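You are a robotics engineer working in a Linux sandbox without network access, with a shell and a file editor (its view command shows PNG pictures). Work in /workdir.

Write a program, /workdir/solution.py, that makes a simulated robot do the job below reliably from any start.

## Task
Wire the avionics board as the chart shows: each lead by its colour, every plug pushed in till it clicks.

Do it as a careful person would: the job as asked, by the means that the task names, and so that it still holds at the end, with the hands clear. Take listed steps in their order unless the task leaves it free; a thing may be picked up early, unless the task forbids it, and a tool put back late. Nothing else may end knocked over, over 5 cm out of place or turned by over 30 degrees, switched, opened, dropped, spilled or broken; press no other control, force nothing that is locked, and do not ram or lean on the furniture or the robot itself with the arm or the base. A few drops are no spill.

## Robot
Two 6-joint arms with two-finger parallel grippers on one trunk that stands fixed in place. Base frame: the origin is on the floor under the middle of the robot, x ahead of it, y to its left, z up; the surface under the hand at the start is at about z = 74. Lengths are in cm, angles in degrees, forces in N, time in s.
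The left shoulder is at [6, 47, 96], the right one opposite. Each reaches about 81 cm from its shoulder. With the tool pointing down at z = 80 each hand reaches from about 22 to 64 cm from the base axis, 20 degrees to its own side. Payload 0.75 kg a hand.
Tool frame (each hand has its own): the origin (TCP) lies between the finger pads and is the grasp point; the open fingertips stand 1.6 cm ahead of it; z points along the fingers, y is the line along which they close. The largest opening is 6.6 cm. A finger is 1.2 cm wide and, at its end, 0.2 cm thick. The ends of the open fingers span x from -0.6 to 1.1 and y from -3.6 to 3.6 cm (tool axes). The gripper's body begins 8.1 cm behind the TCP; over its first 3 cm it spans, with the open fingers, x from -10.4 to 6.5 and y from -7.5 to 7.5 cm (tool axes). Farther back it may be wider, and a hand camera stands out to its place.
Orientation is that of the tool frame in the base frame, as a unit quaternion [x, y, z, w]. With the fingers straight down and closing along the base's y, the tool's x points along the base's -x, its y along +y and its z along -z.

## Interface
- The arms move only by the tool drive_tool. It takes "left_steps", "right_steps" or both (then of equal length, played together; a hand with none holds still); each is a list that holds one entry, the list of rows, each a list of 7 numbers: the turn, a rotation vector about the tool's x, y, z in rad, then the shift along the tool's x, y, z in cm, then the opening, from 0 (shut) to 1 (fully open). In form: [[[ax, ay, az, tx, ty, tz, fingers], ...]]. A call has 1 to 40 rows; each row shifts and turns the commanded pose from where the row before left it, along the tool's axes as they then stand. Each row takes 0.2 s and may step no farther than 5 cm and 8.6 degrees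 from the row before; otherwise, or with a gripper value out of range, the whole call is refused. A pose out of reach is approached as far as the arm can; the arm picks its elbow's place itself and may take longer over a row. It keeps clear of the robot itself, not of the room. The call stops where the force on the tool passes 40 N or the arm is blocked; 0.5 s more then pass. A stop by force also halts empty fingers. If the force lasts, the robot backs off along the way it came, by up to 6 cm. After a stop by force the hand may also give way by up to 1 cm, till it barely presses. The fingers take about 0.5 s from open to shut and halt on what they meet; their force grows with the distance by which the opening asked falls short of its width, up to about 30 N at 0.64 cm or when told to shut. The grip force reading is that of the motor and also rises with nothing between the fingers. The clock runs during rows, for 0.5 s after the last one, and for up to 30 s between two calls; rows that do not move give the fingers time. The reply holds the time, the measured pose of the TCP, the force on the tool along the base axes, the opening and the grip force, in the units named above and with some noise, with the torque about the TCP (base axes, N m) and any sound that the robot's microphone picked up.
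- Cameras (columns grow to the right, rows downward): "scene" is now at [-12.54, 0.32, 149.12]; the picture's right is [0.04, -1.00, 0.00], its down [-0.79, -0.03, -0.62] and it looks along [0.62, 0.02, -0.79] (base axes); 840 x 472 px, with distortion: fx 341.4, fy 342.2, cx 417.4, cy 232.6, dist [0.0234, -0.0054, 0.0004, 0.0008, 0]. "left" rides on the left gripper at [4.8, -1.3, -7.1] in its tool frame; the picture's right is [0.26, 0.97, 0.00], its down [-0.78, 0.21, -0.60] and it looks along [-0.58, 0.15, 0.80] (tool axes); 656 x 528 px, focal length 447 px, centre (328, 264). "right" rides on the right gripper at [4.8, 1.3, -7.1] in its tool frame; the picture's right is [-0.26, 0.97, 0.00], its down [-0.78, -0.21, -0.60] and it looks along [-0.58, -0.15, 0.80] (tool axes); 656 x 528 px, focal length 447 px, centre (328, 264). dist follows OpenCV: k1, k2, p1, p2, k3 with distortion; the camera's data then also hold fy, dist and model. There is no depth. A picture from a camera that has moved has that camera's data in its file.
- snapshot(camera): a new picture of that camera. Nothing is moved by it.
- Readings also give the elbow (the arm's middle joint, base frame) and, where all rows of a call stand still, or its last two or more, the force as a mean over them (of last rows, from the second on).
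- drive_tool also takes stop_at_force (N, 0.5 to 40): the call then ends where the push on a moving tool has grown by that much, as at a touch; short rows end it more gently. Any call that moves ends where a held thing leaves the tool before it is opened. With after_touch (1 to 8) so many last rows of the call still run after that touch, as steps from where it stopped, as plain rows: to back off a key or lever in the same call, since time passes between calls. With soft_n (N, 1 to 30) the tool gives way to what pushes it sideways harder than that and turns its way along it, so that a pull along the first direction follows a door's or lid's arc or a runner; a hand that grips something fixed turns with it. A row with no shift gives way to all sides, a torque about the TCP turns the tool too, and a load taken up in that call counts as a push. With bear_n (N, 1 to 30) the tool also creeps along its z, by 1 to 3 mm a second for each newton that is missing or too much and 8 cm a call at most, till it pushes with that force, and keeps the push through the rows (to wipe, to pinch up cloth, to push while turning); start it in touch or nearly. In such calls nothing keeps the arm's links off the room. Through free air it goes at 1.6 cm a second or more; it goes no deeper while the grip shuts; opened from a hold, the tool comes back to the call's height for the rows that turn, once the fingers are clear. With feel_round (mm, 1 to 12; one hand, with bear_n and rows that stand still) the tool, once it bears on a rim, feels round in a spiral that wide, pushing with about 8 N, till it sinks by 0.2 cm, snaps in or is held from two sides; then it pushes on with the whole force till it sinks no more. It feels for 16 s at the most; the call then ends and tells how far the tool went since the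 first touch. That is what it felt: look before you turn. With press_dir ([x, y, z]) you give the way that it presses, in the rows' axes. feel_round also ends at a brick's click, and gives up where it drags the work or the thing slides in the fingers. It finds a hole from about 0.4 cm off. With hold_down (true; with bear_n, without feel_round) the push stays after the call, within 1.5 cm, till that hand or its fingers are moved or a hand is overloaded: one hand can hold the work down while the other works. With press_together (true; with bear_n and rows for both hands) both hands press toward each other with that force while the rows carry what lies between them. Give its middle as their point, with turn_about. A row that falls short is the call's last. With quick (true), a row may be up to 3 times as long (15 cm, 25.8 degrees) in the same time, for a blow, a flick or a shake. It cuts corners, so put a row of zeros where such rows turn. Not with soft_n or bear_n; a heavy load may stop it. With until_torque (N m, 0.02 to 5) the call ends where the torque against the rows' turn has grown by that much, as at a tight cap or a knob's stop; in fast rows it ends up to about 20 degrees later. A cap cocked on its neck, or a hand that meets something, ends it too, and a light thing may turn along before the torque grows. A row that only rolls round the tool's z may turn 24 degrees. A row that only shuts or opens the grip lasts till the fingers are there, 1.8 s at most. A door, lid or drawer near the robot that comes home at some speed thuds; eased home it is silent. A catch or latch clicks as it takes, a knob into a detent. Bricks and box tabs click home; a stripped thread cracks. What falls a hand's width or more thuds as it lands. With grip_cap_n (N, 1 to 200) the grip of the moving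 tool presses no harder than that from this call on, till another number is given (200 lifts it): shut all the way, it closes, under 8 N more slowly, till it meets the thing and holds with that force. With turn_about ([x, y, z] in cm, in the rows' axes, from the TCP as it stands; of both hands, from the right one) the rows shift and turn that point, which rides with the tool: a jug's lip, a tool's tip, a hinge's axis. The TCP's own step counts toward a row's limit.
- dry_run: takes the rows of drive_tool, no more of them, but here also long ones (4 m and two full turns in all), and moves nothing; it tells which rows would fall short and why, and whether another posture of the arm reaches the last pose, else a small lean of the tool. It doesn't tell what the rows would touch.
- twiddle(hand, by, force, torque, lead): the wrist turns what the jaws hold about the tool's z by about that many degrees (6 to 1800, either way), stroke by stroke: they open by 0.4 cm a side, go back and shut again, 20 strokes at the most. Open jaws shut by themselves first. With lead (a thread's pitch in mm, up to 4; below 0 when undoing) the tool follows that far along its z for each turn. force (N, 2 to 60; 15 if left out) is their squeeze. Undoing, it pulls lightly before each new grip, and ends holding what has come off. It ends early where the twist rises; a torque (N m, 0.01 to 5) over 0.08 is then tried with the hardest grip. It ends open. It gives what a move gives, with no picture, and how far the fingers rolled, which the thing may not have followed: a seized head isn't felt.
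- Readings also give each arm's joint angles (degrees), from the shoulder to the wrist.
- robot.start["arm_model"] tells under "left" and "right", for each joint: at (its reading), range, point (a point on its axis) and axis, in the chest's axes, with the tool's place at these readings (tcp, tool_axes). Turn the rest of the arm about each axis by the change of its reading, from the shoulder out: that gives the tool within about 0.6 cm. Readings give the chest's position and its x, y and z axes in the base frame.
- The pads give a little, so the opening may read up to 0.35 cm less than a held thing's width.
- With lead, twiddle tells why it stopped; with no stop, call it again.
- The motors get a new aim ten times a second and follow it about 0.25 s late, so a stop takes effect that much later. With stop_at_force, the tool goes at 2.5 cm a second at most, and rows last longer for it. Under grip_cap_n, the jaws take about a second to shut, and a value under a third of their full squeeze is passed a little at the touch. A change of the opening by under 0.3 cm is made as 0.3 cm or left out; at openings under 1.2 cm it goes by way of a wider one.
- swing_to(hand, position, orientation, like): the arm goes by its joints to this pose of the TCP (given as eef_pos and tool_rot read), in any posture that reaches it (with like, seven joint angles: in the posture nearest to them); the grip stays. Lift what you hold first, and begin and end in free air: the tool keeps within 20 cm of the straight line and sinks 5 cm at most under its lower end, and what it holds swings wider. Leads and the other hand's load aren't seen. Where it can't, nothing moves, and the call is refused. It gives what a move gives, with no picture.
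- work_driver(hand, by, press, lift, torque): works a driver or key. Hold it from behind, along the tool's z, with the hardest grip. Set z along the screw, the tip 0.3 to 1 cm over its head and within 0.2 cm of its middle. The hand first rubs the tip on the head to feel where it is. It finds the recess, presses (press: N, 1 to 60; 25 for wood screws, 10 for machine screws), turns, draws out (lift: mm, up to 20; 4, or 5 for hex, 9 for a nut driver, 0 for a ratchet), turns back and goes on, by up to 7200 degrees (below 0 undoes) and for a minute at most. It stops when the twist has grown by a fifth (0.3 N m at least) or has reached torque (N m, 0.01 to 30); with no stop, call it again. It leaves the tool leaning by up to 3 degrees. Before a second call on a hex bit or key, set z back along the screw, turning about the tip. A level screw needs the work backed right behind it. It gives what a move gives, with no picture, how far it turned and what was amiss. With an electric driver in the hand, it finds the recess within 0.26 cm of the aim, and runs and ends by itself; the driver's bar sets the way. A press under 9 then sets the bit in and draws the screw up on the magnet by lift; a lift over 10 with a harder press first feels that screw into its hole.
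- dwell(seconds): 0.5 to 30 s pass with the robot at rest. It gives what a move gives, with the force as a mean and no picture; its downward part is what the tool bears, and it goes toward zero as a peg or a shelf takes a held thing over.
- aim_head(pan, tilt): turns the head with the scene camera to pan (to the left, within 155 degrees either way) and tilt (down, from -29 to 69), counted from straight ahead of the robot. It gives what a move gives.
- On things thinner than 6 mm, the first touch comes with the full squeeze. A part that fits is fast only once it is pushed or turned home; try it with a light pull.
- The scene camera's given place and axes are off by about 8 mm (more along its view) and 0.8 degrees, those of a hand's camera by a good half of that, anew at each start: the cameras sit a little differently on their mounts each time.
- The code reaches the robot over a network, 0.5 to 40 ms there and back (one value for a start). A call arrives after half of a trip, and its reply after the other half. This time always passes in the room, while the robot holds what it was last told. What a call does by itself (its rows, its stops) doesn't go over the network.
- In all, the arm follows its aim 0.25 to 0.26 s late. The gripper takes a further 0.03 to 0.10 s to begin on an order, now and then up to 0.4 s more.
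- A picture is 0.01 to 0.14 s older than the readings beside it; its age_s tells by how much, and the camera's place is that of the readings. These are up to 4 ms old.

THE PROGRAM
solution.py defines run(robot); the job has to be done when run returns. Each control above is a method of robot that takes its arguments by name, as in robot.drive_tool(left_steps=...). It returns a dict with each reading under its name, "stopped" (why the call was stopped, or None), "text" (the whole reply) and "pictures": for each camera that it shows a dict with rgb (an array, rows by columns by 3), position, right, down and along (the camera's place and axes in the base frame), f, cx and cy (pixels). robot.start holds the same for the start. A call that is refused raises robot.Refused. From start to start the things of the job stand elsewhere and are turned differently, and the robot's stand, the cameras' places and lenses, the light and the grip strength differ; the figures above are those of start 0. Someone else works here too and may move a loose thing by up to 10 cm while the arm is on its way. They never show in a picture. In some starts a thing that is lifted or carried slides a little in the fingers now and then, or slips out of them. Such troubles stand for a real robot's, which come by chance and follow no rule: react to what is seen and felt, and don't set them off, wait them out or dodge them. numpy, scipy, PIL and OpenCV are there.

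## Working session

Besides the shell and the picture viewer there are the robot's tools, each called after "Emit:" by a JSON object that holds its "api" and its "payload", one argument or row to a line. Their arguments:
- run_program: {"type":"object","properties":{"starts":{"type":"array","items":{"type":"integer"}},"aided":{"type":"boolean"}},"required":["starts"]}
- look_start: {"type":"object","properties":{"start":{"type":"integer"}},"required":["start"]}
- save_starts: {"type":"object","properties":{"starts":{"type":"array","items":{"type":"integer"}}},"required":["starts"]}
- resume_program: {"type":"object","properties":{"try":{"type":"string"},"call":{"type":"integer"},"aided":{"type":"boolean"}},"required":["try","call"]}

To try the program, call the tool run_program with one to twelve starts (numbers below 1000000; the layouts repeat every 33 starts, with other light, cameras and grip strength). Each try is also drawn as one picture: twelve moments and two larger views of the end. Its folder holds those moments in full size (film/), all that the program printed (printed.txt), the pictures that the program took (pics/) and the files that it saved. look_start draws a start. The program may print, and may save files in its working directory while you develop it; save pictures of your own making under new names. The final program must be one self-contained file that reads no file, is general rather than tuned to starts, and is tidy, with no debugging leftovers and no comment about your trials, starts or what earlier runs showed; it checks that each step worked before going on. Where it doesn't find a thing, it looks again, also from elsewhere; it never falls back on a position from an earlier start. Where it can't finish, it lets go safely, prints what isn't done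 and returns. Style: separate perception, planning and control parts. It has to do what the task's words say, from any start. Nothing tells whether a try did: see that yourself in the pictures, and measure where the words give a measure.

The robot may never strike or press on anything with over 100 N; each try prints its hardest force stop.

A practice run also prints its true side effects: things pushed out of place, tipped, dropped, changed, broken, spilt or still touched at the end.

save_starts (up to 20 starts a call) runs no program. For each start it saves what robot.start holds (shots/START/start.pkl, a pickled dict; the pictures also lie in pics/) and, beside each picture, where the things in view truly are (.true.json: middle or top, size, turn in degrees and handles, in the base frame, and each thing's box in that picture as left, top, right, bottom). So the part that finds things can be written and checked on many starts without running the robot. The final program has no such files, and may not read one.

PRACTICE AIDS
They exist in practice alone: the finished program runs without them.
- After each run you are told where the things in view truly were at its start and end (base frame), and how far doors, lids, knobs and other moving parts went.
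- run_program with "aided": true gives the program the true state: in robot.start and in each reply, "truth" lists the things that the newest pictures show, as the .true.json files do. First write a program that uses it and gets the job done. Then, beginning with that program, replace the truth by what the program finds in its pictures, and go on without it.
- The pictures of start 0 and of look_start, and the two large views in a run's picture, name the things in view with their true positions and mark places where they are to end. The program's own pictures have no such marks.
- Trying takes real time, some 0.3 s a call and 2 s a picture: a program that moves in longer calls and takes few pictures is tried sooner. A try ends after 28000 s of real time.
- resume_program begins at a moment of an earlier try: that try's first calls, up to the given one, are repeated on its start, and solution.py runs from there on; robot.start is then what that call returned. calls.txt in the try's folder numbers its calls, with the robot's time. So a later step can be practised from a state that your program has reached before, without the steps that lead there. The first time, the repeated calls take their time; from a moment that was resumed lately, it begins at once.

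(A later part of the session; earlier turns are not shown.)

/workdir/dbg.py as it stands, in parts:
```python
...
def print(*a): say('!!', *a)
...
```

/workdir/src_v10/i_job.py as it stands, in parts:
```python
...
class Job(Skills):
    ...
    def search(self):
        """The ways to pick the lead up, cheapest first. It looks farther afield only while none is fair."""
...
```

```bash
cd /workdir && cat src/b_models.py src/c_picture.py src/g_control.py
```

```text
# =============================================================================
# What the things of the job and the gripper are like
# =============================================================================

SIDES = ("left", "right")
OTHER = {"left": "right", "right": "left"}
OUTWARD = {"left": 1, "right": -1}

# The board's frame lies in the plane of the sockets, amid the flight controller's; x points away from the robot.
SOCKETS = {
    "CH1": (2, 4.8), "CH2": (2, 1.6), "CH3": (2, -1.6), "CH4": (2, -4.8),
    "RADIO": (-2, 4.8), "SERVO V": (-2, 1.6), "LOGIC V": (-2, -1.6), "SENSOR": (-2, -4.8),
    "AILERON": (7, 15), "ELEVATOR": (7, 5), "RUDDER": (7, -5), "FLAP": (7, -15),
    "5 V": (-8.4, 2.6), "6 V": (-8.4, -2.6), "RECEIVER": (-7.6, 15), "TILT SENSOR": (-7.6, -15),
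}
SOCKET_HEIGHT, PLATE_DEPTH, PLATE_HALF = 3.2, 2.1, (11.6, 20.4)
# Each module's top: middle, half size and colour.
MODULES = [
    ((-0.3, 0), (4.1, 7.2), (150, 186, 157)), ((-8.4, 0), (2.2, 5), (197, 191, 170)),
    ((-7.65, 15), (2.25, 3), (175, 164, 194)), ((-7.65, -15), (2.25, 3), (167, 190, 211)),
    *(((6.7, y), (1.8, 2.4), (197, 198, 195)) for y in (15, 5, -5, -15)),
]
USUAL_TABLE_Z = 74.0
CORD_LENGTH, CORD_WIDTH, BODY_LENGTH, RELIEF_LENGTH, PLAY = 23.0, 0.35, 2.6, 0.9, 0.075


def floor_depth(board, place):
    """How far under the sockets' plane a thing comes to lie at a place."""
    at = carry(inverse(board), place)[:2]
    if any((abs(at - middle) < size).all() for middle, size, _ in MODULES):
        return 0
    return PLATE_DEPTH if (abs(at) < PLATE_HALF).all() else SOCKET_HEIGHT


def ring(radius, z):
    turn = np.linspace(0, 2 * np.pi, 20, endpoint=False)
    return np.column_stack([radius * np.cos(turn), radius * np.sin(turn), np.full(20, z)])


def slab(half_x, half_y, z):
    return np.array([(x, y, z) for x in (-half_x, half_x) for y in (-half_y, half_y)], float)


class Plug:
    """A kind of plug. Its frame is on the shoulder that meets the socket; z runs to the tip, y along its width."""

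    def __init__(self, thickness, width, pin_thickness, pin_width, pin_length):
        self.thickness, self.width, self.pin_length = thickness, width, pin_length
        self.round = thickness == width
        r, back = width / 2, -BODY_LENGTH
        if self.round:
            body = [ring(r - 0.04, 0), ring(r, -0.05), ring(r, back + 0.25), ring(r - 0.1, back)]
            pin = [ring(pin_width / 2, 0), ring(pin_width / 2, pin_length - 0.35), ring(pin_width / 4, pin_length)]
            self.mouth = ring(pin_width / 2 + PLAY, 0)
        else:
            body = [slab(thickness / 2 - x, r - y, z) for inset, x, y in ((0, .1, .1), (.1, 0, .1), (.1, .1, 0))
                    for z in (-inset, back + inset)]
            pin = [slab(pin_thickness / 2, pin_width / 2, z) for z in (0, pin_length - 0.3)]
            pin.append(slab(pin_thickness / 4, pin_width / 2, pin_length))
            self.mouth = slab(pin_thickness / 2 + PLAY, pin_width / 2 + PLAY, 0)
        relief = [ring(0.35, back), ring(0.25, back - RELIEF_LENGTH)]
        self.parts = [np.vstack(part) for part in (body, relief, pin)]
        self.tip = np.array([0, 0, pin_length])


JACK, BARREL, USB = Plug(1.2, 1.2, 0.35, 0.35, 1.4), Plug(1.2, 1.2, 0.55, 0.55, 1.0), Plug(1.0, 1.7, 0.45, 1.22, 0.9)
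MIDDLE = np.array([0, 0, -BODY_LENGTH / 2])
CORD_END = np.array([0, 0, -BODY_LENGTH - RELIEF_LENGTH])


@dataclass(frozen=True)
class Lead:
    colour: str
    plug: Plug
    sockets: tuple


# The chart, in an order that leaves the way to each socket free: the far row first.
CHART = (
    Lead("orange", JACK, ("CH3", "ELEVATOR")), Lead("green", JACK, ("CH2", "RUDDER")),
    Lead("yellow", JACK, ("CH1", "AILERON")), Lead("blue", JACK, ("CH4", "FLAP")),
    Lead("white", USB, ("RADIO", "RECEIVER")), Lead("purple", USB, ("SENSOR", "TILT SENSOR")),
    Lead("red", BARREL, ("SERVO V", "6 V")), Lead("black", BARREL, ("LOGIC V", "5 V")),
)
# Hue and its tolerance in degrees, and the least saturation.
HUES = {"red": (1, 11, 0.42), "orange": (24, 9, 0.55), "yellow": (50, 11, 0.5), "green": (140, 20, 0.47),
        "blue": (219, 18, 0.45), "purple": (270, 20, 0.36)}

FULL_GAP, FINGER_MARGIN = 6.6, 0.65
# Sections of a finger along the tool's z: its span in x, and in y from the gripping plane outward.
FINGER = ((1.71, (-0.23, 0.78), (0.01, 0.2)), (-2.0, (-1.56, 1.48), (0.38, 1.96)), (-5.2, (-3.0, 2.6), (0.7, 3.3)))


def finger_parts(gap, first=0):
    """The two fingers between a section and the next, as convex parts in the tool's frame."""
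    return [np.array([(x, sign * (gap / 2 + y), z) for z, xs, ys in FINGER[first:first + 2] for x in xs for y in ys])
            for sign in (1, -1)]


def gripper_balls(side, gap):
    """The gripper as rows of centre (tool frame) and radius."""
    edges = ((1.55, -0.1, 0.63, 0.1, 0.17), (0.9, -0.25, 0.65, 0.3, 0.3), (0.1, -0.4, 0.65, 0.55, 0.45),
             (-0.9, -0.55, 0.65, 0.85, 0.65), (-2.1, -0.8, 0.7, 1.15, 0.85), (-3.6, -1.4, 1.3, 1.1, 1.0),
             (-5.2, -2.0, 2.0, 1.1, 1.1), (-6.7, -1.8, 1.4, 1.1, 1.1))
    fingers = [(x, sign * (gap / 2 + y), z, r) for z, *xs, y, r in edges for x in xs for sign in (1, -1)]
    rail = [(x, y, -8.6, 1.6) for x in (-1.5, 0.3) for y in np.linspace(-6.1, 6.1, 7)]
    camera = [(5.4, -1.3 * OUTWARD[side], -8.0, 1.4), (3.2, -1.3 * OUTWARD[side], -8.8, 1.0)]
    housing = [(x, y, z, 1.7) for x, z in ((-10.1, -11.7), (-7.7, -12.6)) for y in (-0.9, 0.9)]
    wrist = [(-4.8, 0, -12.5, 2.0), (0, 0, -12, 3.2), (0, 0, -15.5, 3.2), (0, 0, -19.5, 3.4)]
    return np.array(fingers + rail + camera + housing + wrist)

# =============================================================================
# Perception: pictures and outlines
# =============================================================================

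def ramp(x, low, high):
    """0 at low, 1 at high, linear between."""
    return np.clip((x - low) / (high - low), 0, 1)


class Picture:
    """A colour-balanced picture with its lens and its camera's best known pose."""

    def __init__(self, data, gains=(1, 1, 1)):
        rgb = data["rgb"].astype(np.float32) * np.float32(gains)
        self.focal = float(data["f"])
        self.centre = np.array([data["cx"], data["cy"]]) - 0.5
        if "dist" in data:
            lens = np.array([[self.focal, 0, data["cx"]], [0, data.get("fy", self.focal), data["cy"]], [0, 0, 1]])
            ideal = np.array([[self.focal, 0, data["cx"]], [0, self.focal, data["cy"]], [0, 0, 1]])
            rgb = cv2.undistort(rgb, lens, np.array(data["dist"], float), None, ideal)
        self.rgb = cv2.GaussianBlur(rgb, (0, 0), 0.7)
        self.size = np.array(rgb.shape[1::-1])
        axes = np.column_stack([data["right"], data["down"], data["along"]])
        self.pose = pose(Rotation.from_matrix(axes).as_matrix(), data["position"])
        self.hidden = np.zeros(rgb.shape[:2], np.uint8)

    def pixels(self, seen):
        """Pixels of points in the camera's frame."""
        return self.focal * seen[..., :2] / np.maximum(seen[..., 2:], 0.5) + self.centre

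    def project(self, points):
        return self.pixels(carry(inverse(self.pose), points))

    def rays(self, pixels):
        flat = (np.asarray(pixels, float) - self.centre) / self.focal
        return unit(np.concatenate([flat, np.ones_like(flat[..., :1])], -1)) @ self.pose[:3, :3].T

    def on_level(self, pixels, z):
        """Where the pixels' rays meet a level plane."""
        rays, eye = self.rays(pixels), self.pose[:3, 3]
        return eye + rays * (z - eye[2]) / np.minimum(rays[..., 2:], -1e-3)

    def shows(self, pixels, margin=3):
        inside = ((pixels > margin) & (pixels < self.size - 1 - margin)).all(-1)
        return inside & (lookup(self.hidden, pixels) == 0)

    def slopes(self, T, points):
        """Pixels of an object's points, and their change with a twist of its pose T in the camera's frame."""
        seen = carry(T, points)
        depth = np.maximum(seen[:, 2], 0.5)
        lens = np.zeros((len(seen), 2, 3))
        lens[:, 0, 0] = lens[:, 1, 1] = 1
        lens[:, :, 2] = -seen[:, :2] / depth[:, None]
        shift = self.focal / depth[:, None, None] * lens @ T[:3, :3]
        return self.pixels(seen), np.concatenate([shift, np.cross(points[:, None], shift)], 2)


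def lookup(image, pixels):
    """Nearest pixels' values."""
    at = np.rint(pixels).astype(np.int32)
    return image[np.clip(at[..., 1], 0, image.shape[0] - 1), np.clip(at[..., 0], 0, image.shape[1] - 1)]


def sample(image, grid):
    """Interpolated values on a two-dimensional grid of pixels."""
    return cv2.remap(image, grid.astype(np.float32), None, cv2.INTER_LINEAR, borderMode=cv2.BORDER_REPLICATE)


def outline(picture, parts, T, count=110):
    """Points on the common outline of convex parts: place on the object, outward normal in the picture, part."""
    rings = []
    for corners in parts:
        pixels = picture.pixels(carry(T, corners))
        order = cv2.convexHull(pixels.astype(np.float32), returnPoints=False).ravel()
        sides = np.roll(pixels[order], -1, 0) - pixels[order]
        normals = unit(sides[:, ::-1] * [1, -1])
        rings.append((corners[order], pixels[order], normals, np.linalg.norm(sides, axis=1)))
    step = max(2.0, sum(ring[3].sum() for ring in rings) / count)
    found = []
    for i, (corners, pixels, normals, lengths) in enumerate(rings):
        ends = np.cumsum(lengths)
        along = np.arange(step / 2, ends[-1], step)
        side = np.searchsorted(ends, along)
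        share = 1 - (ends[side] - along) / lengths[side]
        points = corners[side] + share[:, None] * (np.roll(corners, -1, 0) - corners)[side]
        at = picture.pixels(carry(T, points))
        free = np.ones(len(at), bool)
        for j, (_, other, other_normals, _) in enumerate(rings):
            if j != i:
                free &= np.einsum("pkd,kd->pk", at[:, None] - other, other_normals).max(1) > 1.5
        found.append((points[free], normals[side][free], np.full(free.sum(), i)))
    return [np.concatenate(column) for column in zip(*found)]


def find_edges(picture, pixels, normals, reach, belongs, depth):
    """Offset of the likeliest colour step along each normal, and how clear it is (0 to 1).

    belongs(inner, outer) rates the colours on the two sides of each step, up to depth pixels from it.
    """
    offsets, margin = np.arange(-reach, reach + 0.01, 0.5), 2 * depth
    grid = pixels[:, None] + np.arange(-reach - depth, reach + depth + 0.01, 0.5)[None, :, None] * normals[:, None]
    aside = 1.2 * (normals[:, ::-1] * [1, -1])[:, None]
    colours = sum(sample(picture.rgb, grid + k * aside) for k in (-1, 0, 1)) / 3

    def beside(distance):
        return [colours[:, margin + k:margin + k + len(offsets)] for k in (-int(2 * distance), int(2 * distance))]

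    inner, outer = beside(2)
    across = outer - inner
    contrast = np.linalg.norm(across, axis=2)
    slope = np.einsum("psc,psc->ps", np.subtract(*beside(0.5)), -across) / (contrast + 1e-3)
    rating = np.maximum(belongs(inner, outer), 0.9 * belongs(*beside(depth)))
    peak = np.zeros_like(slope, bool)
    peak[:, 1:-1] = (slope[:, 1:-1] >= slope[:, :-2]) & (slope[:, 1:-1] > slope[:, 2:])
    score = peak * np.sqrt(np.maximum(slope, 0)) * rating * np.exp(-0.7 * (offsets / reach) ** 2)
    rows, best = np.arange(len(pixels)), np.clip(score.argmax(1), 1, len(offsets) - 2)
    before, at, after = (slope[rows, best + k] for k in (-1, 0, 1))
    fine = np.clip(0.25 * (after - before) / np.maximum(2 * at - before - after, 1e-3), -0.3, 0.3)
    clear = (score[rows, best] > 0) * ramp(contrast[rows, best], 7, 25) * ramp(rating[rows, best], 0.1, 0.5)
    return offsets[best] + fine, clear


def fit_outline(picture, parts, prior, covariance, belongs, reaches, start, usable=None, depth=2):
    """Pose in the camera's frame that lays an object's outline on the picture's edges.

    Gives the pose, its covariance, and the share of each part's visible outline that lies on an edge.
    """
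    T, bias = start, 0.0
    pull = np.zeros((7, 7))
    pull[:6, :6], pull[6, 6] = np.linalg.inv(covariance), 1 / 0.4 ** 2
    for reach in reaches:
        points, normals, part = outline(picture, parts, T)
        pixels = picture.pixels(carry(T, points))
        keep = picture.shows(pixels) & (True if usable is None else usable(points))
        if keep.sum() < 8:
            return T, covariance, np.zeros(len(parts))
        points, normals, part, pixels = points[keep], normals[keep], part[keep], pixels[keep]
        offsets, clear = find_edges(picture, pixels, normals, reach, lambda a, b: belongs(a, b, part[:, None]), depth)
        edges = np.sum(pixels * normals, 1) + offsets
        for tolerance in np.maximum(reach * np.array([0.7, 0.4, 0.25, 0.2]), 0.7):
            pixels, slopes = picture.slopes(T, points)
            misses = edges - np.sum(pixels * normals, 1) - bias
            J = np.c_[np.einsum("pd,pdk->pk", normals, slopes), np.ones(len(misses))]
            weights = clear / (1 + (misses / tolerance) ** 2) ** 2 / (1.5 * tolerance) ** 2
            information = J.T * weights @ J + pull
            step = np.linalg.solve(information, J.T @ (weights * misses) + pull @ np.r_[twist_between(T, prior), -bias])
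            T, bias = nudged(T, step), bias + step[6]
    agrees = clear * (np.abs(misses) < 1.5)
    support = np.array([agrees[part == i].sum() / max(3, np.sum(part == i)) for i in range(len(parts))])
    return T, np.linalg.inv(information)[:6, :6], support

# =============================================================================
# Control: the arms and the cameras
# =============================================================================

TOUCH, SNAG = 5.0, 13.0


class Setback(Exception):
    """A step didn't work out; the job takes stock and tries again."""


class Arm:
    """One arm's readings, and the lag by which friction and load keep each joint behind its command."""
    LAG_BACK = np.radians([-0.14, -1.1, -0.33, -0.25, -0.27, -0.13])
    LAG_FORTH = np.radians([0.21, 0.45, 0.33, 0.22, 0.26, 0.26])
    GIVE = np.radians(1 / np.array([6.0, 4.6, 5.5, 1.25, 2.9, 0.25]))

    def __init__(self, side, start):
        self.side = side
        self.chain = Chain(start["arm_model"][side], pose(np.transpose(start["chest axes"]), start["chest position"]))
        self.q = self.commanded = None
        self.driven, self.pressing = np.zeros(6), False
        self.read(start)
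        self.opening = 0.0 if self.gap < 2 else min(1.0, self.gap / FULL_GAP)

    def read(self, reply):
        """Takes new readings. In free air they also correct what is believed of the command, which isn't read."""
        self.reported = pose(Rotation.from_quat(reply[self.side + "_tool_rot"]).as_matrix(), reply[self.side + "_eef_pos"])
        before, self.q = self.q, self.chain.solve(self.reported, np.radians(reply[self.side + "_joint angles"])[self.chain.moving])
        self.gap = reply[self.side + "_finger_gap"]
        self.wrench = np.r_[reply[self.side + "_ft_force"], reply[self.side + "_ft_torque"]]
        if self.commanded is None:
            self.commanded, self.pressing = self.q, False
        elif not self.pressing:
            lag, moved = self.commanded - self.q, np.degrees(abs(self.q - before))
            usual = np.where(self.driven > 0, self.LAG_FORTH, self.LAG_BACK)
            lag += abs(self.driven) * np.interp(moved, (1, 5), (0.6, 1)) * (usual - lag)
            self.commanded = self.q + np.clip(lag, self.LAG_BACK - np.radians(0.4), self.LAG_FORTH + np.radians(0.4))
        self.driven = np.zeros(6)

    def rows_through(self, commands):
        last, rows = self.chain.forward(self.commanded), []
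        for command in commands:
            twist = twist_between(last, self.chain.forward(command))
            twist *= min(1.0, 4.9 / max(1e-6, np.linalg.norm(twist[:3])), 0.148 / max(1e-6, np.linalg.norm(twist[3:])))
            rows.append([*map(float, twist[3:]), *map(float, twist[:3]), self.opening])
            last = nudged(last, twist)
        self.commanded = self.chain.solve(last, commands[-1])
        return rows

    def free_rows(self, path):
        """Rows that take the joints through a path in free air, each joint led by its lag."""
        reached, lag, commands = self.q, self.commanded - self.q, []
        for q in path:
            moves = abs(q - reached) > np.radians(0.08)
            self.driven = np.where(moves, np.sign(q - reached), self.driven)
            lag = np.where(moves, np.where(q > reached, self.LAG_FORTH, self.LAG_BACK), lag)
            reached = np.where(moves, q, reached)
            commands.append(reached + lag)
        return self.rows_through(commands)

    def pressing_rows(self, q, point, force, direction, count):
        """Rows that make a point of the tool press with a force, and with no other, as it moves on in a direction from q."""
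        T, J = self.chain.jacobian(q)
        load = self.GIVE * (J.T @ np.r_[force, np.cross(T[:3, :3] @ point, force)]) / 100
        turns = np.linalg.solve(J, np.r_[unit(direction), 0, 0, 0])
        friction = np.interp(np.degrees(turns), (-0.2, 0.2), (0, 1))
        command = q + load + self.LAG_BACK + friction * (self.LAG_FORTH - self.LAG_BACK)
        self.pressing = True
        return self.rows_through(np.linspace(self.commanded, command, count + 1)[1:])

    def relaxing_rows(self, count):
        """Rows that take the push off where the tool now is."""
        return self.rows_through(np.linspace(self.commanded, self.q + (self.LAG_BACK + self.LAG_FORTH) / 2, count + 1)[1:])


class Hands:
    """Moves both hands in true coordinates and takes pictures."""

    def __init__(self, robot):
        self.robot = robot
        self.arms = {side: Arm(side, robot.start) for side in SIDES}
        self.given_mounts = {side: inverse(arm.reported) @ Picture(robot.start["pictures"][side]).pose for side, arm in self.arms.items()}
        self.calibration = Calibration({side: arm.chain for side, arm in self.arms.items()}, self.given_mounts)
        self.gains = {side: np.ones(3) for side in SIDES}
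        self.clicks = self.pops = 0

    def snapshot(self, camera):
        return self.robot.snapshot(camera=camera)["pictures"][camera]

    def look(self, side):
        """A hand camera's picture. Its given place also tells how far the arm has crept since the last readings."""
        picture, arm = Picture(self.snapshot(side), self.gains[side]), self.arms[side]
        arm.q = arm.chain.solve(picture.pose @ inverse(self.given_mounts[side]), arm.q)
        picture.pose = self.calibration.camera(side, arm.q)
        hide_fingers(picture, self.calibration.mount(side), arm.gap)
        return picture

    def tool(self, side):
        return self.calibration.tool(side, self.arms[side].q)

    def absorb(self, reply):
        for arm in self.arms.values():
            arm.read(reply)
        self.clicks += "snap" in str(reply.get("heard"))
        self.pops += "pop" in str(reply.get("heard"))
        return reply

    def drive(self, rows):
        """Plays each hand's rows. A stop makes the measured pose the commanded one."""
        try:
            reply = self.robot.drive_tool(**{side + "_steps": [steps] for side, steps in rows.items()})
        except self.robot.Refused as refusal:
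            for side in rows:
                self.arms[side].commanded = self.arms[side].q
            raise Setback(f"a move was refused: {refusal}")
        if reply["stopped"]:
            for side in rows:
                self.arms[side].commanded = None
        return self.absorb(reply)

    def wait(self, seconds):
        self.absorb(self.robot.dwell(seconds=seconds))

    def set_gap(self, side, gap):
        self.arms[side].opening = float(np.clip(gap / FULL_GAP, 0, 1))
        self.drive({side: [[0.0] * 6 + [self.arms[side].opening]]})

    def readings_for(self, side, tool):
        chain = self.arms[side].chain
        q = chain.posture(tool)
        return self.calibration.readings_for(side, tool, self.arms[side].q if q is None else q)

    def sweep(self, ends, lift=0.0, speed=20.0, smooth=False):
        """Takes the hands to these readings in one go, at a speed in cm a second."""
        count = 1
        for side, end in ends.items():
            arm = self.arms[side]
            path = [arm.q] + arm.chain.between(arm.q, end, np.linspace(0, 1, 9)[1:], lift)
            tools = [arm.chain.forward(q) for q in path]
            twists = np.array([twist_between(a, b) for a, b in zip(tools, tools[1:])])
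            pace = max(np.linalg.norm(twists[:, :3], axis=1).max() / (0.2 * speed),
                       np.degrees(np.linalg.norm(twists[:, 3:], axis=1).max()) / 7.5,
                       np.degrees(abs(np.diff(path, axis=0)).max()) / 12)
            count = max(count, int(np.ceil(8 * pace * (1.5 if smooth else 1))))
        shares = np.linspace(0, 1, count + 1)[1:]
        if smooth:
            shares = shares ** 2 * (3 - 2 * shares)
        paths = {side: self.arms[side].chain.between(self.arms[side].q, end, shares, lift) for side, end in ends.items()}
        for done in range(0, count, 40):
            reply = self.drive({side: self.arms[side].free_rows(path[done:done + 40]) for side, path in paths.items()})
            if reply["stopped"]:
                raise Setback("a move was stopped: " + reply["stopped"])

    def move(self, side, tool, **options):
        self.sweep({side: self.readings_for(side, tool)}, **options)

    def settle(self, side, tool, point, tolerance=0.15, tries=4):
        """Corrects until a point that rides with the tool is where the pose puts it."""
        for _ in range(tries):
            if np.linalg.norm(carry(self.tool(side), point) - carry(tool, point)) < tolerance:
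                break
            self.move(side, tool)

    def press(self, side, tool, point, force, slide=(0, 0, 0)):
        """Pushes down (or pulls up) at a point of the tool, with the tool at a true pose that it may have to slide to."""
        direction = 0.15 * np.sign(force[2]) * UP + slide
        reply = self.drive({side: self.arms[side].pressing_rows(self.readings_for(side, tool), point, force, direction, 3)})
        if reply["stopped"]:
            raise Setback("a push was stopped: " + reply["stopped"])

    def relax(self, side):
        arm = self.arms[side]
        if arm.pressing:
            self.drive({side: arm.relaxing_rows(3)})
            arm.pressing = False
```

```bash
cd /workdir && cat r1.py | cut -c1-220; echo ----; head -60 dbg.py | cut -c1-240; cat > t78.py <<'E'
import re, glob, sys, collections, numpy as np
L={'orange':1.4,'green':1.4,'yellow':1.4,'blue':1.4,'white':.9,'purple':.9,'red':1.,'black':1.}
rows=[]
for f in sorted(sum([glob.glob(f'runs/{r}_start*/dbg.txt') for r in sys.argv[1:]],[])):
    seq=[]; snap=False; col=where=None; pic=None
    def close():
        global seq
        k=next((i for i,s in enumerate(seq) if s[2]),None)
        if k is not None: rows.append((f[5:17],col,where,seq[k:],k))
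        seq=[]
    for l in open(f):
        m=re.search(r'PLUG_IN (\w+) (.*)',l)
        if m: close(); col,where=m.groups()
        if 'UNPLUG' in l or 'TAKE_' in l: close()
        if 'heard: snap' in l: snap=True
        m=re.search(r'press \[(.*?)\] tip \[(.*?)\]',l)
        if m and col:
            n=-float(m[1].split()[2]); z=float(m[2].split()[2])
            if n>0: seq.append((n,z+L[col],snap))
            snap=False
    close()
for kind in (('orange','green','yellow','blue'),('white','purple'),('red','black')):
    z=np.array([r[3][-1][1] for r in rows if r[1] in kind]); print(kind,len(z),np.percentile(z,[1,5,25,50,75,95,99]).round(2))
for r in rows:
    if r[3][-1][1]>0.03 or len(r[3])>1: print(r[0],r[1],r[2],r[4],' '.join('%d:%.2f'%(s[0],s[1]) for s in r[3]))
E
python t78.py 018 019 025 032 033
```

```text
def run(robot):
    k = resumed(robot)
    try:
        k.lead = LEADS['purple']; g = grip_pose(PLUG_GRIP, SLANT, True)
        k.holds['right'] = Hold(shifted(g, np.array([0.27, 0, 0.93]) - carry(g, PLUG_GRIP)))
        for _ in range(6):
            if k.open_sockets():
                try: k.next_step()
                except Setback as e: say(e); k.recover()
        say('OPEN', k.open_sockets())
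    except Exception: say(traceback.format_exc())
    finally: dump(k)
----

# ---- debugging hooks (development only)
import pickle, time, traceback
np.set_printoptions(precision=2, suppress=True, linewidth=200)
LOG = []; D = {'n': 0, 't': 0, 'truth': None, 'calls': 0}; OUT = open('dbg.txt', 'w')
_print = print; T0 = time.time()
def say(*a): _print('%5.0f c%d' % (D['t'], D['calls']), *a, file=OUT, flush=True)
def print(*a): say('!!', *a)
class Spy:
    def __init__(s, robot): s._r = robot; s.start = robot.start; s.Refused = robot.Refused
    def __getattr__(s, name):
        f = getattr(s._r, name)
        def call(**kw):
            if time.time() - T0 > D.get('limit', 6000): raise TimeoutError('real time is up')
            r = f(**kw); D['calls'] += 1; D['t'] = r.get('t', D['t'])
            if name == 'snapshot':
                D['n'] += 1; D['truth'] = r.get('truth'); p = r['pictures'][kw['camera']]
                D['meta'] = {k: v for k, v in p.items() if k != 'rgb'}; D['cam'] = kw['camera']
            else:
                ex = [l for l in r['text'].split('\n') if l and not l.startswith(("stops so far", 't:', 'left_', 'right_', 'chest', 'head ', 'left joints', 'right joints'))]
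                if ex: say('>>', ' | '.join(ex)[:230])
                LOG.append(('call', D['calls'], name, {k: v for k, v in r.items() if k not in ('pictures', 'truth', 'text')}))
            return r
        return call
_read = Arm.read
def read(s, reply):
    c, q0, dr = s.commanded, s.q, s.driven.copy(); _read(s, reply)
    if c is not None: LOG.append(('arm', D['calls'], s.side, dict(cmd=c, q0=q0, q=s.q, after=s.commanded, driven=dr, pressing=s.pressing, w=s.wrench, J=s.chain.jacobian(s.q)[1])))
Arm.read = read
_look = Hands.look
def look(s, side):
    p = _look(s, side); p.n = D['n']; p.truth = D['truth']; p.call = D['calls']
    LOG.append(('look', D['n'], dict(side=side, call=D['calls'], meta=D['meta'], pose=p.pose, gains=s.gains[side], mount=s.calibration.mount(side), gap=s.arms[side].gap, q=s.arms[side].q, truth=D['truth'], board=s.calibration.board(), tool=
    return p
Hands.look = look
def true_plug(p, lead, middle):
    ts = [t for t in (p.truth or []) if t['name'] == lead.colour + ' plug']
    return min(ts, key=lambda t: np.linalg.norm(np.array(t['centre']) - middle), default=None)
_find = find_plug
def find_plug(p, lead, expected, *a):
    s = _find(p, lead, expected, *a); LOG.append(('find', p.n, lead.colour, (expected.pose, expected.covariance), s and (s.pose, s.covariance, s.mark), a))
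    if s is None: say('  pic', p.n, 'NO', lead.colour, 'expected', expected.middle); return s
    c = carry(s.pose, (lead.plug.tip + CORD_END) / 2); t = true_plug(p, lead, c)
    say('  pic', p.n, 'mark %.2f' % s.mark, 'at', s.middle, 'moved', s.middle - expected.middle, 'tilt %.0f' % angle_between(s.pose[:3, 2], -UP),
        '' if lead.plug.round else 'roll %.0f' % np.degrees(twist_between(expected.pose, s.pose)[5]), *(('err', c - t['centre'], t['tilt']) if t else ()))
    return s
_lying = lying_plugs
def lying_plugs(p, lead, z):
    f = _lying(p, lead, z)
    for s in f: LOG.append(('find', p.n, lead.colour, (s.pose, s.covariance), (s.pose, s.covariance, s.mark)))
    if f: say('  pic', p.n, 'lying', *[(s.middle[:2].round(1).tolist(), round(azimuth_of(s.pose[:3, 2])), round(s.mark, 2), round(float(clutter(p, lead, s)), 2)) for s in f])
    return f
_observe = Calibration.observe
def observe(s, side, q, p, names, spots, least):
    before = inverse(s.tool(side, q)) @ s.board(); n = _observe(s, side, q, p, names, spots, least)
    at = [*SOCKETS[names[0]], 0] if len(names) == 1 else [0, 0, 0]
    if least < 5 or n < 5: say('  pic', p.n, side, 'sockets', n, 'shift', s.tool(side, q)[:3, :3] @ (carry(inverse(s.tool(side, q)) @ s.board(), at) - carry(before, at)))
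    return n
Calibration.observe = observe
_mouth = find_mouth
('orange', 'green', 'yellow', 'blue') 472 [-0.24 -0.12 -0.06 -0.03 -0.01  0.05  0.07]
('white', 'purple') 230 [-0.15 -0.11 -0.07 -0.04 -0.01  0.04  0.07]
('red', 'black') 228 [-0.45 -0.14 -0.07 -0.04  0.    0.04  0.06]
018_start0/d green left CH2 4 20:0.06
018_start0/d black right 5 V 2 12:0.03
018_start0/d blue right FLAP 2 12:0.08 15:0.03
018_start11/ blue right FLAP 4 20:0.06
018_start22/ blue right FLAP 10 26:0.05
018_start22/ purple right SENSOR 2 12:0.03
018_start23/ green right RUDDER 2 12:0.04
018_start23/ black right LOGIC V 3 15:0.04
018_start24/ white right RECEIVER 3 15:0.08 20:0.06
018_start28/ orange left ELEVATOR 2 12:0.06
018_start28/ blue right FLAP 4 20:0.05
018_start29/ white right RADIO 6 22:0.15
018_start29/ red right SERVO V 6 22:0.03
018_start4/d orange left ELEVATOR 2 12:0.09 15:-0.10
018_start8/d black left LOGIC V 2 12:0.10 15:0.09 20:0.09 20:0.09 22:-0.16
018_start8/d orange right CH3 3 15:0.04
018_start8/d orange left ELEVATOR 2 12:0.12 15:0.06
018_start8/d yellow right CH1 3 15:0.04
018_start8/d yellow left AILERON 3 15:0.08 20:0.07 20:0.05
019_start12/ white right RADIO 3 15:0.03
019_start12/ purple right SENSOR 2 12:0.08 15:-0.05
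019_start22/ red right SERVO V 5 20:0.10 22:0.07
019_start26/ purple right TILT SENSOR 3 15:0.03
019_start30/ green right RUDDER 4 20:0.11 20:0.11 22:0.08
019_start31/ orange left ELEVATOR 3 15:0.08 20:0.07 20:0.07 22:0.06
019_start31/ green left CH2 3 15:0.09 20:0.08 20:0.08 22:-0.16
019_start31/ yellow left AILERON 2 12:0.05
019_start31/ white right RADIO 2 12:0.04
019_start31/ white left RECEIVER 4 20:0.04
019_start31/ purple right SENSOR 3 15:0.03
019_start31/ red left 6 V 2 12:0.07 15:0.05
019_start31/ red right SERVO V 2 12:0.05
019_start32/ yellow right CH1 3 15:0.05
019_start7/d blue right FLAP 2 12:0.07 15:-0.05
019_start7/d purple right TILT SENSOR 2 12:0.08 15:0.01
025_start33/ red right SERVO V 5 20:0.05
025_start35/ orange right ELEVATOR 3 15:0.05
025_start35/ orange left CH3 3 15:0.04
025_start35/ white left RECEIVER 5 15:0.07 20:0.04
025_start35/ red right SERVO V 3 15:0.10 20:0.08 20:0.08 22:-0.09
025_start39/ green left CH2 2 12:0.04
025_start51/ red right SERVO V 6 22:0.04
025_start52/ black left 5 V 2 12:0.10 15:-0.01
025_start53/ orange left ELEVATOR 2 12:0.06
025_start53/ blue right CH4 2 12:0.04
025_start53/ black left 5 V 3 15:0.03
025_start58/ purple right TILT SENSOR 4 12:0.07 15:-0.05
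025_start58/ red left 6 V 3 15:0.03
025_start59/ red right 6 V 2 12:0.10 15:-0.02
032_start66/ white left RECEIVER 3 15:0.05
032_start67/ yellow left AILERON 2 12:0.04
032_start67/ white left RECEIVER 3 15:0.07
032_start69/ orange right CH3 4 20:0.04
032_start69/ green left CH2 2 12:0.04
032_start69/ white right RECEIVER 3 15:0.04
032_start69/ white left RADIO 3 15:0.04
032_start69/ red right SERVO V 2 12:0.04
032_start69/ black right LOGIC V 3 15:0.09 20:0.05
032_start74/ green left CH2 4 20:0.12 20:-0.01
032_start77/ orange left ELEVATOR 3 15:0.07
032_start77/ white left RECEIVER 3 15:0.05
032_start78/ orange right CH3 3 15:0.07
032_start78/ orange left ELEVATOR 4 20:0.04
032_start78/ green right RUDDER 3 15:0.06
032_start78/ yellow right CH1 2 12:0.22 15:0.01
032_start78/ yellow left AILERON 2 12:0.04
032_start78/ white right RADIO 3 15:0.09 20:0.09 20:0.09 22:-0.07
032_start78/ purple right TILT SENSOR 3 11:0.20 12:0.04
032_start78/ red right SERVO V 3 15:0.11 20:0.10 20:0.11 22:0.06
032_start78/ black right LOGIC V 3 15:0.05
032_start78/ black left 5 V 2 12:0.11 15:0.09 20:0.07 20:0.08 22:0.08
032_start80/ orange left ELEVATOR 2 12:0.06
032_start81/ green right RUDDER 3 15:0.20 20:0.20 20:0.20 22:0.07
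032_start81/ yellow right CH1 6 20:0.09 20:0.07
032_start81/ white right RADIO 3 15:0.10 20:0.07 20:0.06
032_start81/ white left RECEIVER 4 20:0.08 20:0.07
032_start81/ purple right TILT SENSOR 5 15:0.03
032_start81/ purple right SENSOR 3 15:0.03
032_start81/ red right SERVO V 3 15:0.05
032_start81/ black right LOGIC V 3 15:0.06
032_start81/ black left 5 V 2 12:0.03
033_start102 black left LOGIC V 3 15:0.09 20:0.04
033_start112 white right RADIO 2 12:0.07 15:-0.01
033_start112 white left RECEIVER 4 12:0.07
033_start112 purple right SENSOR 4 12:0.10 15:0.00
033_start115 yellow left AILERON 3 15:0.05
033_start115 purple right TILT SENSOR 3 15:0.08 20:-0.05
033_start116 green right RUDDER 2 12:0.12 15:-0.06
033_start116 purple right TILT SENSOR 4 20:0.03
033_start127 orange right CH3 3 15:0.10 20:0.09 20:0.09 22:0.04
033_start127 orange left ELEVATOR 2 12:0.04
033_start127 green right RUDDER 3 15:0.06
033_start127 yellow right CH1 2 12:0.05
033_start127 blue right CH4 2 12:0.12 15:-0.04
033_start127 white right RADIO 3 15:0.08 20:0.04
033_start127 purple right SENSOR 2 12:0.09 15:-0.02
033_start127 red right SERVO V 4 20:0.18 20:0.18 22:0.04
033_start127 black right LOGIC V 3 15:0.04
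033_start129 orange right ELEVATOR 3 15:0.04
033_start129 orange left CH3 2 12:0.05
033_start129 green right RUDDER 3 15:0.07 20:0.07 20:0.07 22:0.01
033_start129 blue right FLAP 5 15:0.07
033_start129 white left RECEIVER 3 15:0.04
033_start129 red right SERVO V 4 20:0.10 20:0.09 22:0.00
033_start130 purple right TILT SENSOR 3 15:0.08 20:0.03
033_start131 orange right CH3 3 15:0.05
033_start131 blue left CH4 3 15:0.11 20:0.09 20:0.09 22:0.09
033_start131 purple right TILT SENSOR 3 15:0.03
033_start131 red left 6 V 2 12:0.11 15:0.09 20:0.08 20:0.08 22:-0.13
```

```bash
cd /workdir && cat dev.py | cut -c1-200; cat aims.py | cut -c1-200; sed -n 1,140p src/d_plugs.py
```

```text
import pickle,glob,json,sys,os,time
for f in sorted(glob.glob('/workdir/src/[0a-y]_*.py')): exec(compile(open(f).read(),f,'exec'))
np.set_printoptions(precision=2,suppress=True,linewidth=160)
def load(f): return pickle.load(open(f,'rb'))
def bgr(pic): return pic.rgb[:,:,::-1].clip(0,255).astype('u1').copy()
def draw_outline(im,pic,parts,T,col=(0,0,255),s=1):
    P,N,k=outline(pic,parts,T,120)
    for u in pic.pixels(carry(T,P)):
        if np.abs(u).max()<3000: cv2.circle(im,tuple(int(a) for a in (u+.5)*s*16-8),8,col,-1,cv2.LINE_AA,4)
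def read_tool(r,h): return pose(Rotation.from_quat(r[h+'_tool_rot']).as_matrix(),r[h+'_eef_pos'])
def grid(ims,cols,scale=1,out='v/m.png'):
    ims=[cv2.resize(i,None,fx=scale,fy=scale,interpolation=cv2.INTER_AREA) for i in ims]
    H=max(i.shape[0] for i in ims);W=max(i.shape[1] for i in ims)
    ims=[np.pad(i,((0,H-i.shape[0]),(0,W-i.shape[1]),(0,0))) for i in ims]
    ims+=[ims[0]*0]*(-len(ims)%cols)
    cv2.imwrite(out,np.vstack([np.hstack(ims[i:i+cols]) for i in range(0,len(ims),cols)]))
class Run:
    def __init__(s,name):
        s.dir='runs/'+name; s.log,s.st=load(s.dir+'/log.pkl')
        s.looks={e[1]:e[2] for e in s.log if e[0]=='look'}; s.finds=[e[1:5] for e in s.log if e[0]=='find']; s.find_args=[e[5] if len(e)>5 else () for e in s.log if e[0]=='find']
        s.files=[f for f in sorted(glob.glob(s.dir+'/pics/*.png'),key=lambda f:int(os.path.basename(f).split('_')[0])) if not os.path.basename(f).startswith('000')]
    def raw(s,n): return cv2.imread(s.files[n-1])
    def pic(s,n):
        L=s.looks[n]; p=Picture({**L['meta'],'rgb':s.raw(n)[:,:,::-1]},L['gains']); p.pose=L['pose']; hide_fingers(p,L['mount'],L['gap']); return p
    def show(s,n,mask=False):
        if n not in s.looks: im=s.raw(n); im=cv2.resize(im[60:324,256:584],None,fx=2,fy=2,interpolation=cv2.INTER_CUBIC)
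        else:
            p=s.pic(n); im=bgr(p)
            if mask: im[cv2.morphologyEx(p.hidden,cv2.MORPH_GRADIENT,np.ones((2,2)))>0]=(0,255,255)
            for m,col,e,r in s.finds:
                if m==n:
                    plug=[l for l in CHART if l.colour==col][0].plug
                    draw_outline(im,p,plug.parts,inverse(p.pose)@(r[0] if r else e[0]),(255,255,0) if r else (255,0,255))
            P=carry(inverse(p.pose)@s.looks[n]['board'],[(*v,0) for v in SOCKETS.values()])
            for u in p.pixels(P[P[:,2]>3]): cv2.drawMarker(im,tuple(int(a) for a in np.rint(u)),(0,0,255),cv2.MARKER_CROSS,7)
            im=im[::-1,::-1].copy()
        cv2.putText(im,str(n),(5,25),0,.9,(0,0,255),2); return im
def scatter(x,y,c=None,title='',W=250,H=300,ylim=None):
    im=np.full((H,W,3),255,'u1'); x0,x1=x.min(),x.max(); y0,y1=ylim or (y.min(),y.max())
    X=lambda v:int(10+(v-x0)/(x1-x0+1e-9)*(W-20)); Y=lambda v:int(H-10-(v-y0)/(y1-y0+1e-9)*(H-35))
    cv2.line(im,(X(0),0),(X(0),H),(180,)*3); cv2.line(im,(0,Y(0)),(W,Y(0)),(180,)*3)
    for i in range(len(x)): cv2.circle(im,(X(x[i]),Y(y[i])),1,(0,0,0) if c is None else (0,0,255) if c[i]>0 else (255,0,0),-1)
    cv2.putText(im,f'{title} x{x0:.1f}..{x1:.1f} y{y0:.1f}..{y1:.1f}',(2,14),0,.42,(0,90,0)); cv2.rectangle(im,(0,0),(W-1,H-1),(0,0,0)); return im
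exec(open('dev.py').read())
import re
def aims(run):
    """each take_aim picture: run, pic, lead colour, side, socket, later presses"""
    out=[]
    for d in sorted(glob.glob('runs/%s_start*'%run)):
        L=open(d+'/dbg.txt').read().split('\n'); cur=None; last=None
        for l in L:
            w=l.split()
            if len(w)>3 and w[2]=='PLUG_IN': cur=(w[3],w[4],' '.join(w[5:])); last=None
            elif len(w)>2 and re.fullmatch('[A-Z_]{4,}',w[2]): cur=None
            elif cur and ' sockets ' in l and (last is None or last['pic']!=int(w[3])):
                last=dict(run=d[5:],pic=int(w[3]),colour=cur[0],side=cur[1],socket=cur[2],n=int(w[6]),tips=[],snap=False,t=float(w[0])); out.append(last)
            elif cur and last and ' press ' in l:
                last['tips'].append(np.array(re.search(r'tip \[(.*?)\]',l).group(1).split(),float))
            elif cur and last and 'snap' in l: last['snap']=True
    return out
RUNS={}
def get(name):
    if name not in RUNS: RUNS[name]=Run(name)
    return RUNS[name]
def rectified(a,half=1.5,step=0.02):
    R=get(a['run']); p=R.pic(a['pic']); B=R.looks[a['pic']]['board']
    g=np.arange(-half,half,step); X,Y=np.meshgrid(-g,-g,indexing='ij')
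    P=carry(B,np.stack([X+SOCKETS[a['socket']][0],Y+SOCKETS[a['socket']][1],0*X],-1))
    return sample(p.rgb,p.project(P))[:,:,::-1].clip(0,255).astype('u1').copy()

# =============================================================================
# Perception: plugs
# =============================================================================

def likeness(rgb, colour):
    """How like a lead's colour each pixel is, 0 to 1."""
    red, green, blue = rgb[..., 0], rgb[..., 1], rgb[..., 2]
    value = np.maximum(np.maximum(red, green), blue)
    chroma = value - np.minimum(np.minimum(red, green), blue)
    saturation = chroma / (value + 6)
    if colour == "white":
        return ramp(saturation, 0.26, 0.16) * np.interp(value, (38, 62, 130), (0, 0.65, 1))
    if colour == "black":
        return ramp(value, 85, 55) * ramp(chroma, 20, 11)
    hue, tolerance, least = HUES[colour]
    turn = np.degrees(np.arctan2((green - blue) * 0.866, red - (green + blue) / 2)) - hue
    return ramp(np.abs((turn + 180) % 360 - 180), 1.4 * tolerance, 0.7 * tolerance) * ramp(saturation, least - 0.08, least + 0.04)


def is_mat(rgb):
    return (rgb[..., 1] > 1.18 * rgb[..., 0]) & (rgb[..., 1] > rgb[..., 2])


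@dataclass
class Sighting:
    """A plug's pose, with the covariance of a twist of it and a mark from 0 to 1 for how well it was seen."""
    pose: np.ndarray
    covariance: np.ndarray
    mark: float = 0.0

    @property
    def middle(self):
        return carry(self.pose, MIDDLE)


class EdgeMaps:
    """For each of 16 directions, where a shrunk picture has the edge of something in a lead's colour."""
    PAD = 64

    def __init__(self, picture, colour, scale):
        self.scale = scale
        rgb = cv2.resize(picture.rgb, None, fx=scale, fy=scale, interpolation=cv2.INTER_AREA)
        hidden = cv2.resize(picture.hidden, rgb.shape[1::-1], interpolation=cv2.INTER_NEAREST) > 0
        like = likeness(rgb, colour).astype(np.float32)
        self.size = np.array(like.shape[::-1])
        smooth = ramp(cv2.morphologyEx(rgb, cv2.MORPH_GRADIENT, None).max(2), 50, 20)
        self.inside = self.padded(like * (smooth if colour == "white" else 1), hidden, 0.6)
        steps = [np.abs(self.behind(rgb, k) - self.behind(rgb, k + 8)).sum(2) for k in range(8)]
        edges = [self.behind(like, k) * ramp(steps[k % 8] - steps[(k + 4) % 8], 12, 45) for k in range(16)]
        self.edges = [self.padded(cv2.dilate(edge, None), hidden, 0.35) for edge in edges]

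    @staticmethod
    def behind(image, direction):
        """What lies just behind each pixel, going in one of the directions."""
        move = np.c_[np.eye(2), 1.5 * heading(22.5 * direction)[:2]]
        return cv2.warpAffine(image, move, image.shape[1::-1], borderMode=cv2.BORDER_REPLICATE)

    def padded(self, image, hidden, neutral):
        return np.pad(np.where(hidden, neutral, image).astype(np.float32), self.PAD, constant_values=neutral)

    def scores(self, picture, plug, T, low, high):
        """How well a plug that looks as at T fits with its middle at each pixel from low to high, 0 to 255."""
        middle = picture.pixels(carry(T, MIDDLE))
        points, normals, part = outline(picture, plug.parts, T, 60)
        points, normals = points[part < 2], normals[part < 2]
        directions = np.rint(np.arctan2(normals[:, 1], normals[:, 0]) * 8 / np.pi).astype(int) % 16
        core = [MIDDLE + 0.6 * (point - MIDDLE) for point in points[::3]]

        def mean(images, places):
            total = np.zeros((high - low)[::-1], np.float32)
            for image, pixel in zip(images, picture.pixels(carry(T, places))):
                x, y = low + self.PAD + np.clip(np.rint((pixel - middle) * self.scale).astype(int), -self.PAD, self.PAD)
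                total += image[y:y + total.shape[0], x:x + total.shape[1]]
            return total / len(places)

        return np.uint8(255 * mean([self.edges[k] for k in directions], points) * mean([self.inside] * len(core), core))


def search_plug(picture, lead, guesses, radius, count=3):
    """Rough poses (camera frame) where the picture shows a plug like one of the guesses, within radius of the first.

    For each of the best places it gives the few most likely turns.
    """
    middle = carry(guesses[0], MIDDLE)
    if middle[2] < 4:
        return []
    density = picture.focal / middle[2]
    maps = EdgeMaps(picture, lead.colour, min(1.0, 13 / density))
    centre, reach = picture.pixels(middle) * maps.scale, radius * density * maps.scale
    low, high = (np.clip(centre + d, 0, maps.size).astype(int) for d in (-reach, reach + 1))
    if (high <= low).any():
        return []
    scores = np.array([maps.scores(picture, lead.plug, T, low, high) for T in guesses])
    turns, span, found = np.array([T[:3, :3].ravel() for T in guesses]), int(0.7 * density * maps.scale), []
    best = scores.max(0)
    for _ in range(count):
        if best.max() < 50:
            break
        place = np.array(np.unravel_index(best.argmax(), best.shape))
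        (top, left), (bottom, right) = np.maximum(place - span, 0), place + span + 1
        near, least = scores[:, top:bottom, left:right].copy(), 0.7 * best.max()
        for _ in range(3):
            if near.max() < least:
                break
            k, y, x = np.unravel_index(near.argmax(), near.shape)
            was, pixel = carry(guesses[k], MIDDLE), (low + [left + x, top + y] + 0.5) / maps.scale - 0.5
            found.append(shifted(guesses[k], np.r_[(pixel - picture.centre) / picture.focal, 1] * was[2] - was))
            near[turns @ turns[k] > 1 + 2 * np.cos(0.4)] = 0
        cv2.circle(best, (int(place[1]), int(place[0])), 2 * span, 0, -1)
    return found


def cord_evidence(picture, lead, T):
    """How clearly a cord of the lead's colour leaves a plug at T in the camera's frame, 0 to 1."""
    end, middle = carry(T, [CORD_END, MIDDLE])
    density, origin = picture.focal / end[2], picture.pixels(end) @ [1, 1j]
    ways = np.exp(1j * (np.angle(origin - picture.pixels(middle) @ [1, 1j]) + np.radians(np.arange(-60, 61, 6))))
    spots = [origin + density * ways[:, None] * (np.linspace(0.3, 1.8, 8) + 1j * aside) for aside in (0, 0.42, -0.42)]
    grids = [np.stack([spot.real, spot.imag], -1) for spot in spots]
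    cord, *sides = (sample(picture.rgb, grid) for grid in grids)
    contrast = np.min([np.linalg.norm(cord - side, axis=2) for side in sides], 0)
    evidence = np.sqrt(likeness(cord, lead.colour)) * ramp(contrast, 6, 20)
    return np.where(picture.shows(grids[0]), evidence, 0.5).mean(1).max()


def fit_plug(picture, lead, prior, covariance, start):
    """Sighting in the camera's frame that comes of fitting the plug's outline from a rough pose."""
    def belongs(inner, outer, part):
        metal = 0.5 * ramp(np.ptp(inner, axis=-1) / (inner.max(-1) + 6), 0.4, 0.25)
        like_in, like_out = likeness(inner, lead.colour), likeness(outer, lead.colour)
        return np.where(part == 2, metal, np.maximum(ramp(like_in - like_out, 0.1, 0.6), 0.55 * like_in))

    density = picture.focal / carry(start, MIDDLE)[2]
    reaches = [max(3, round(density * size)) for size in (0.25, 0.15, 0.08)]
    T, covariance, support = fit_outline(picture, lead.plug.parts, prior, covariance, belongs, reaches, start,
                                         depth=int(np.clip(0.15 * density, 2, 7)))
    core = picture.pixels(carry(T, MIDDLE + 0.6 * (lead.plug.parts[0] - MIDDLE)))
    core = core[picture.shows(core)]
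    filled = likeness(lookup(picture.rgb, core), lead.colour).mean() if len(core) > 3 else 0.0
```

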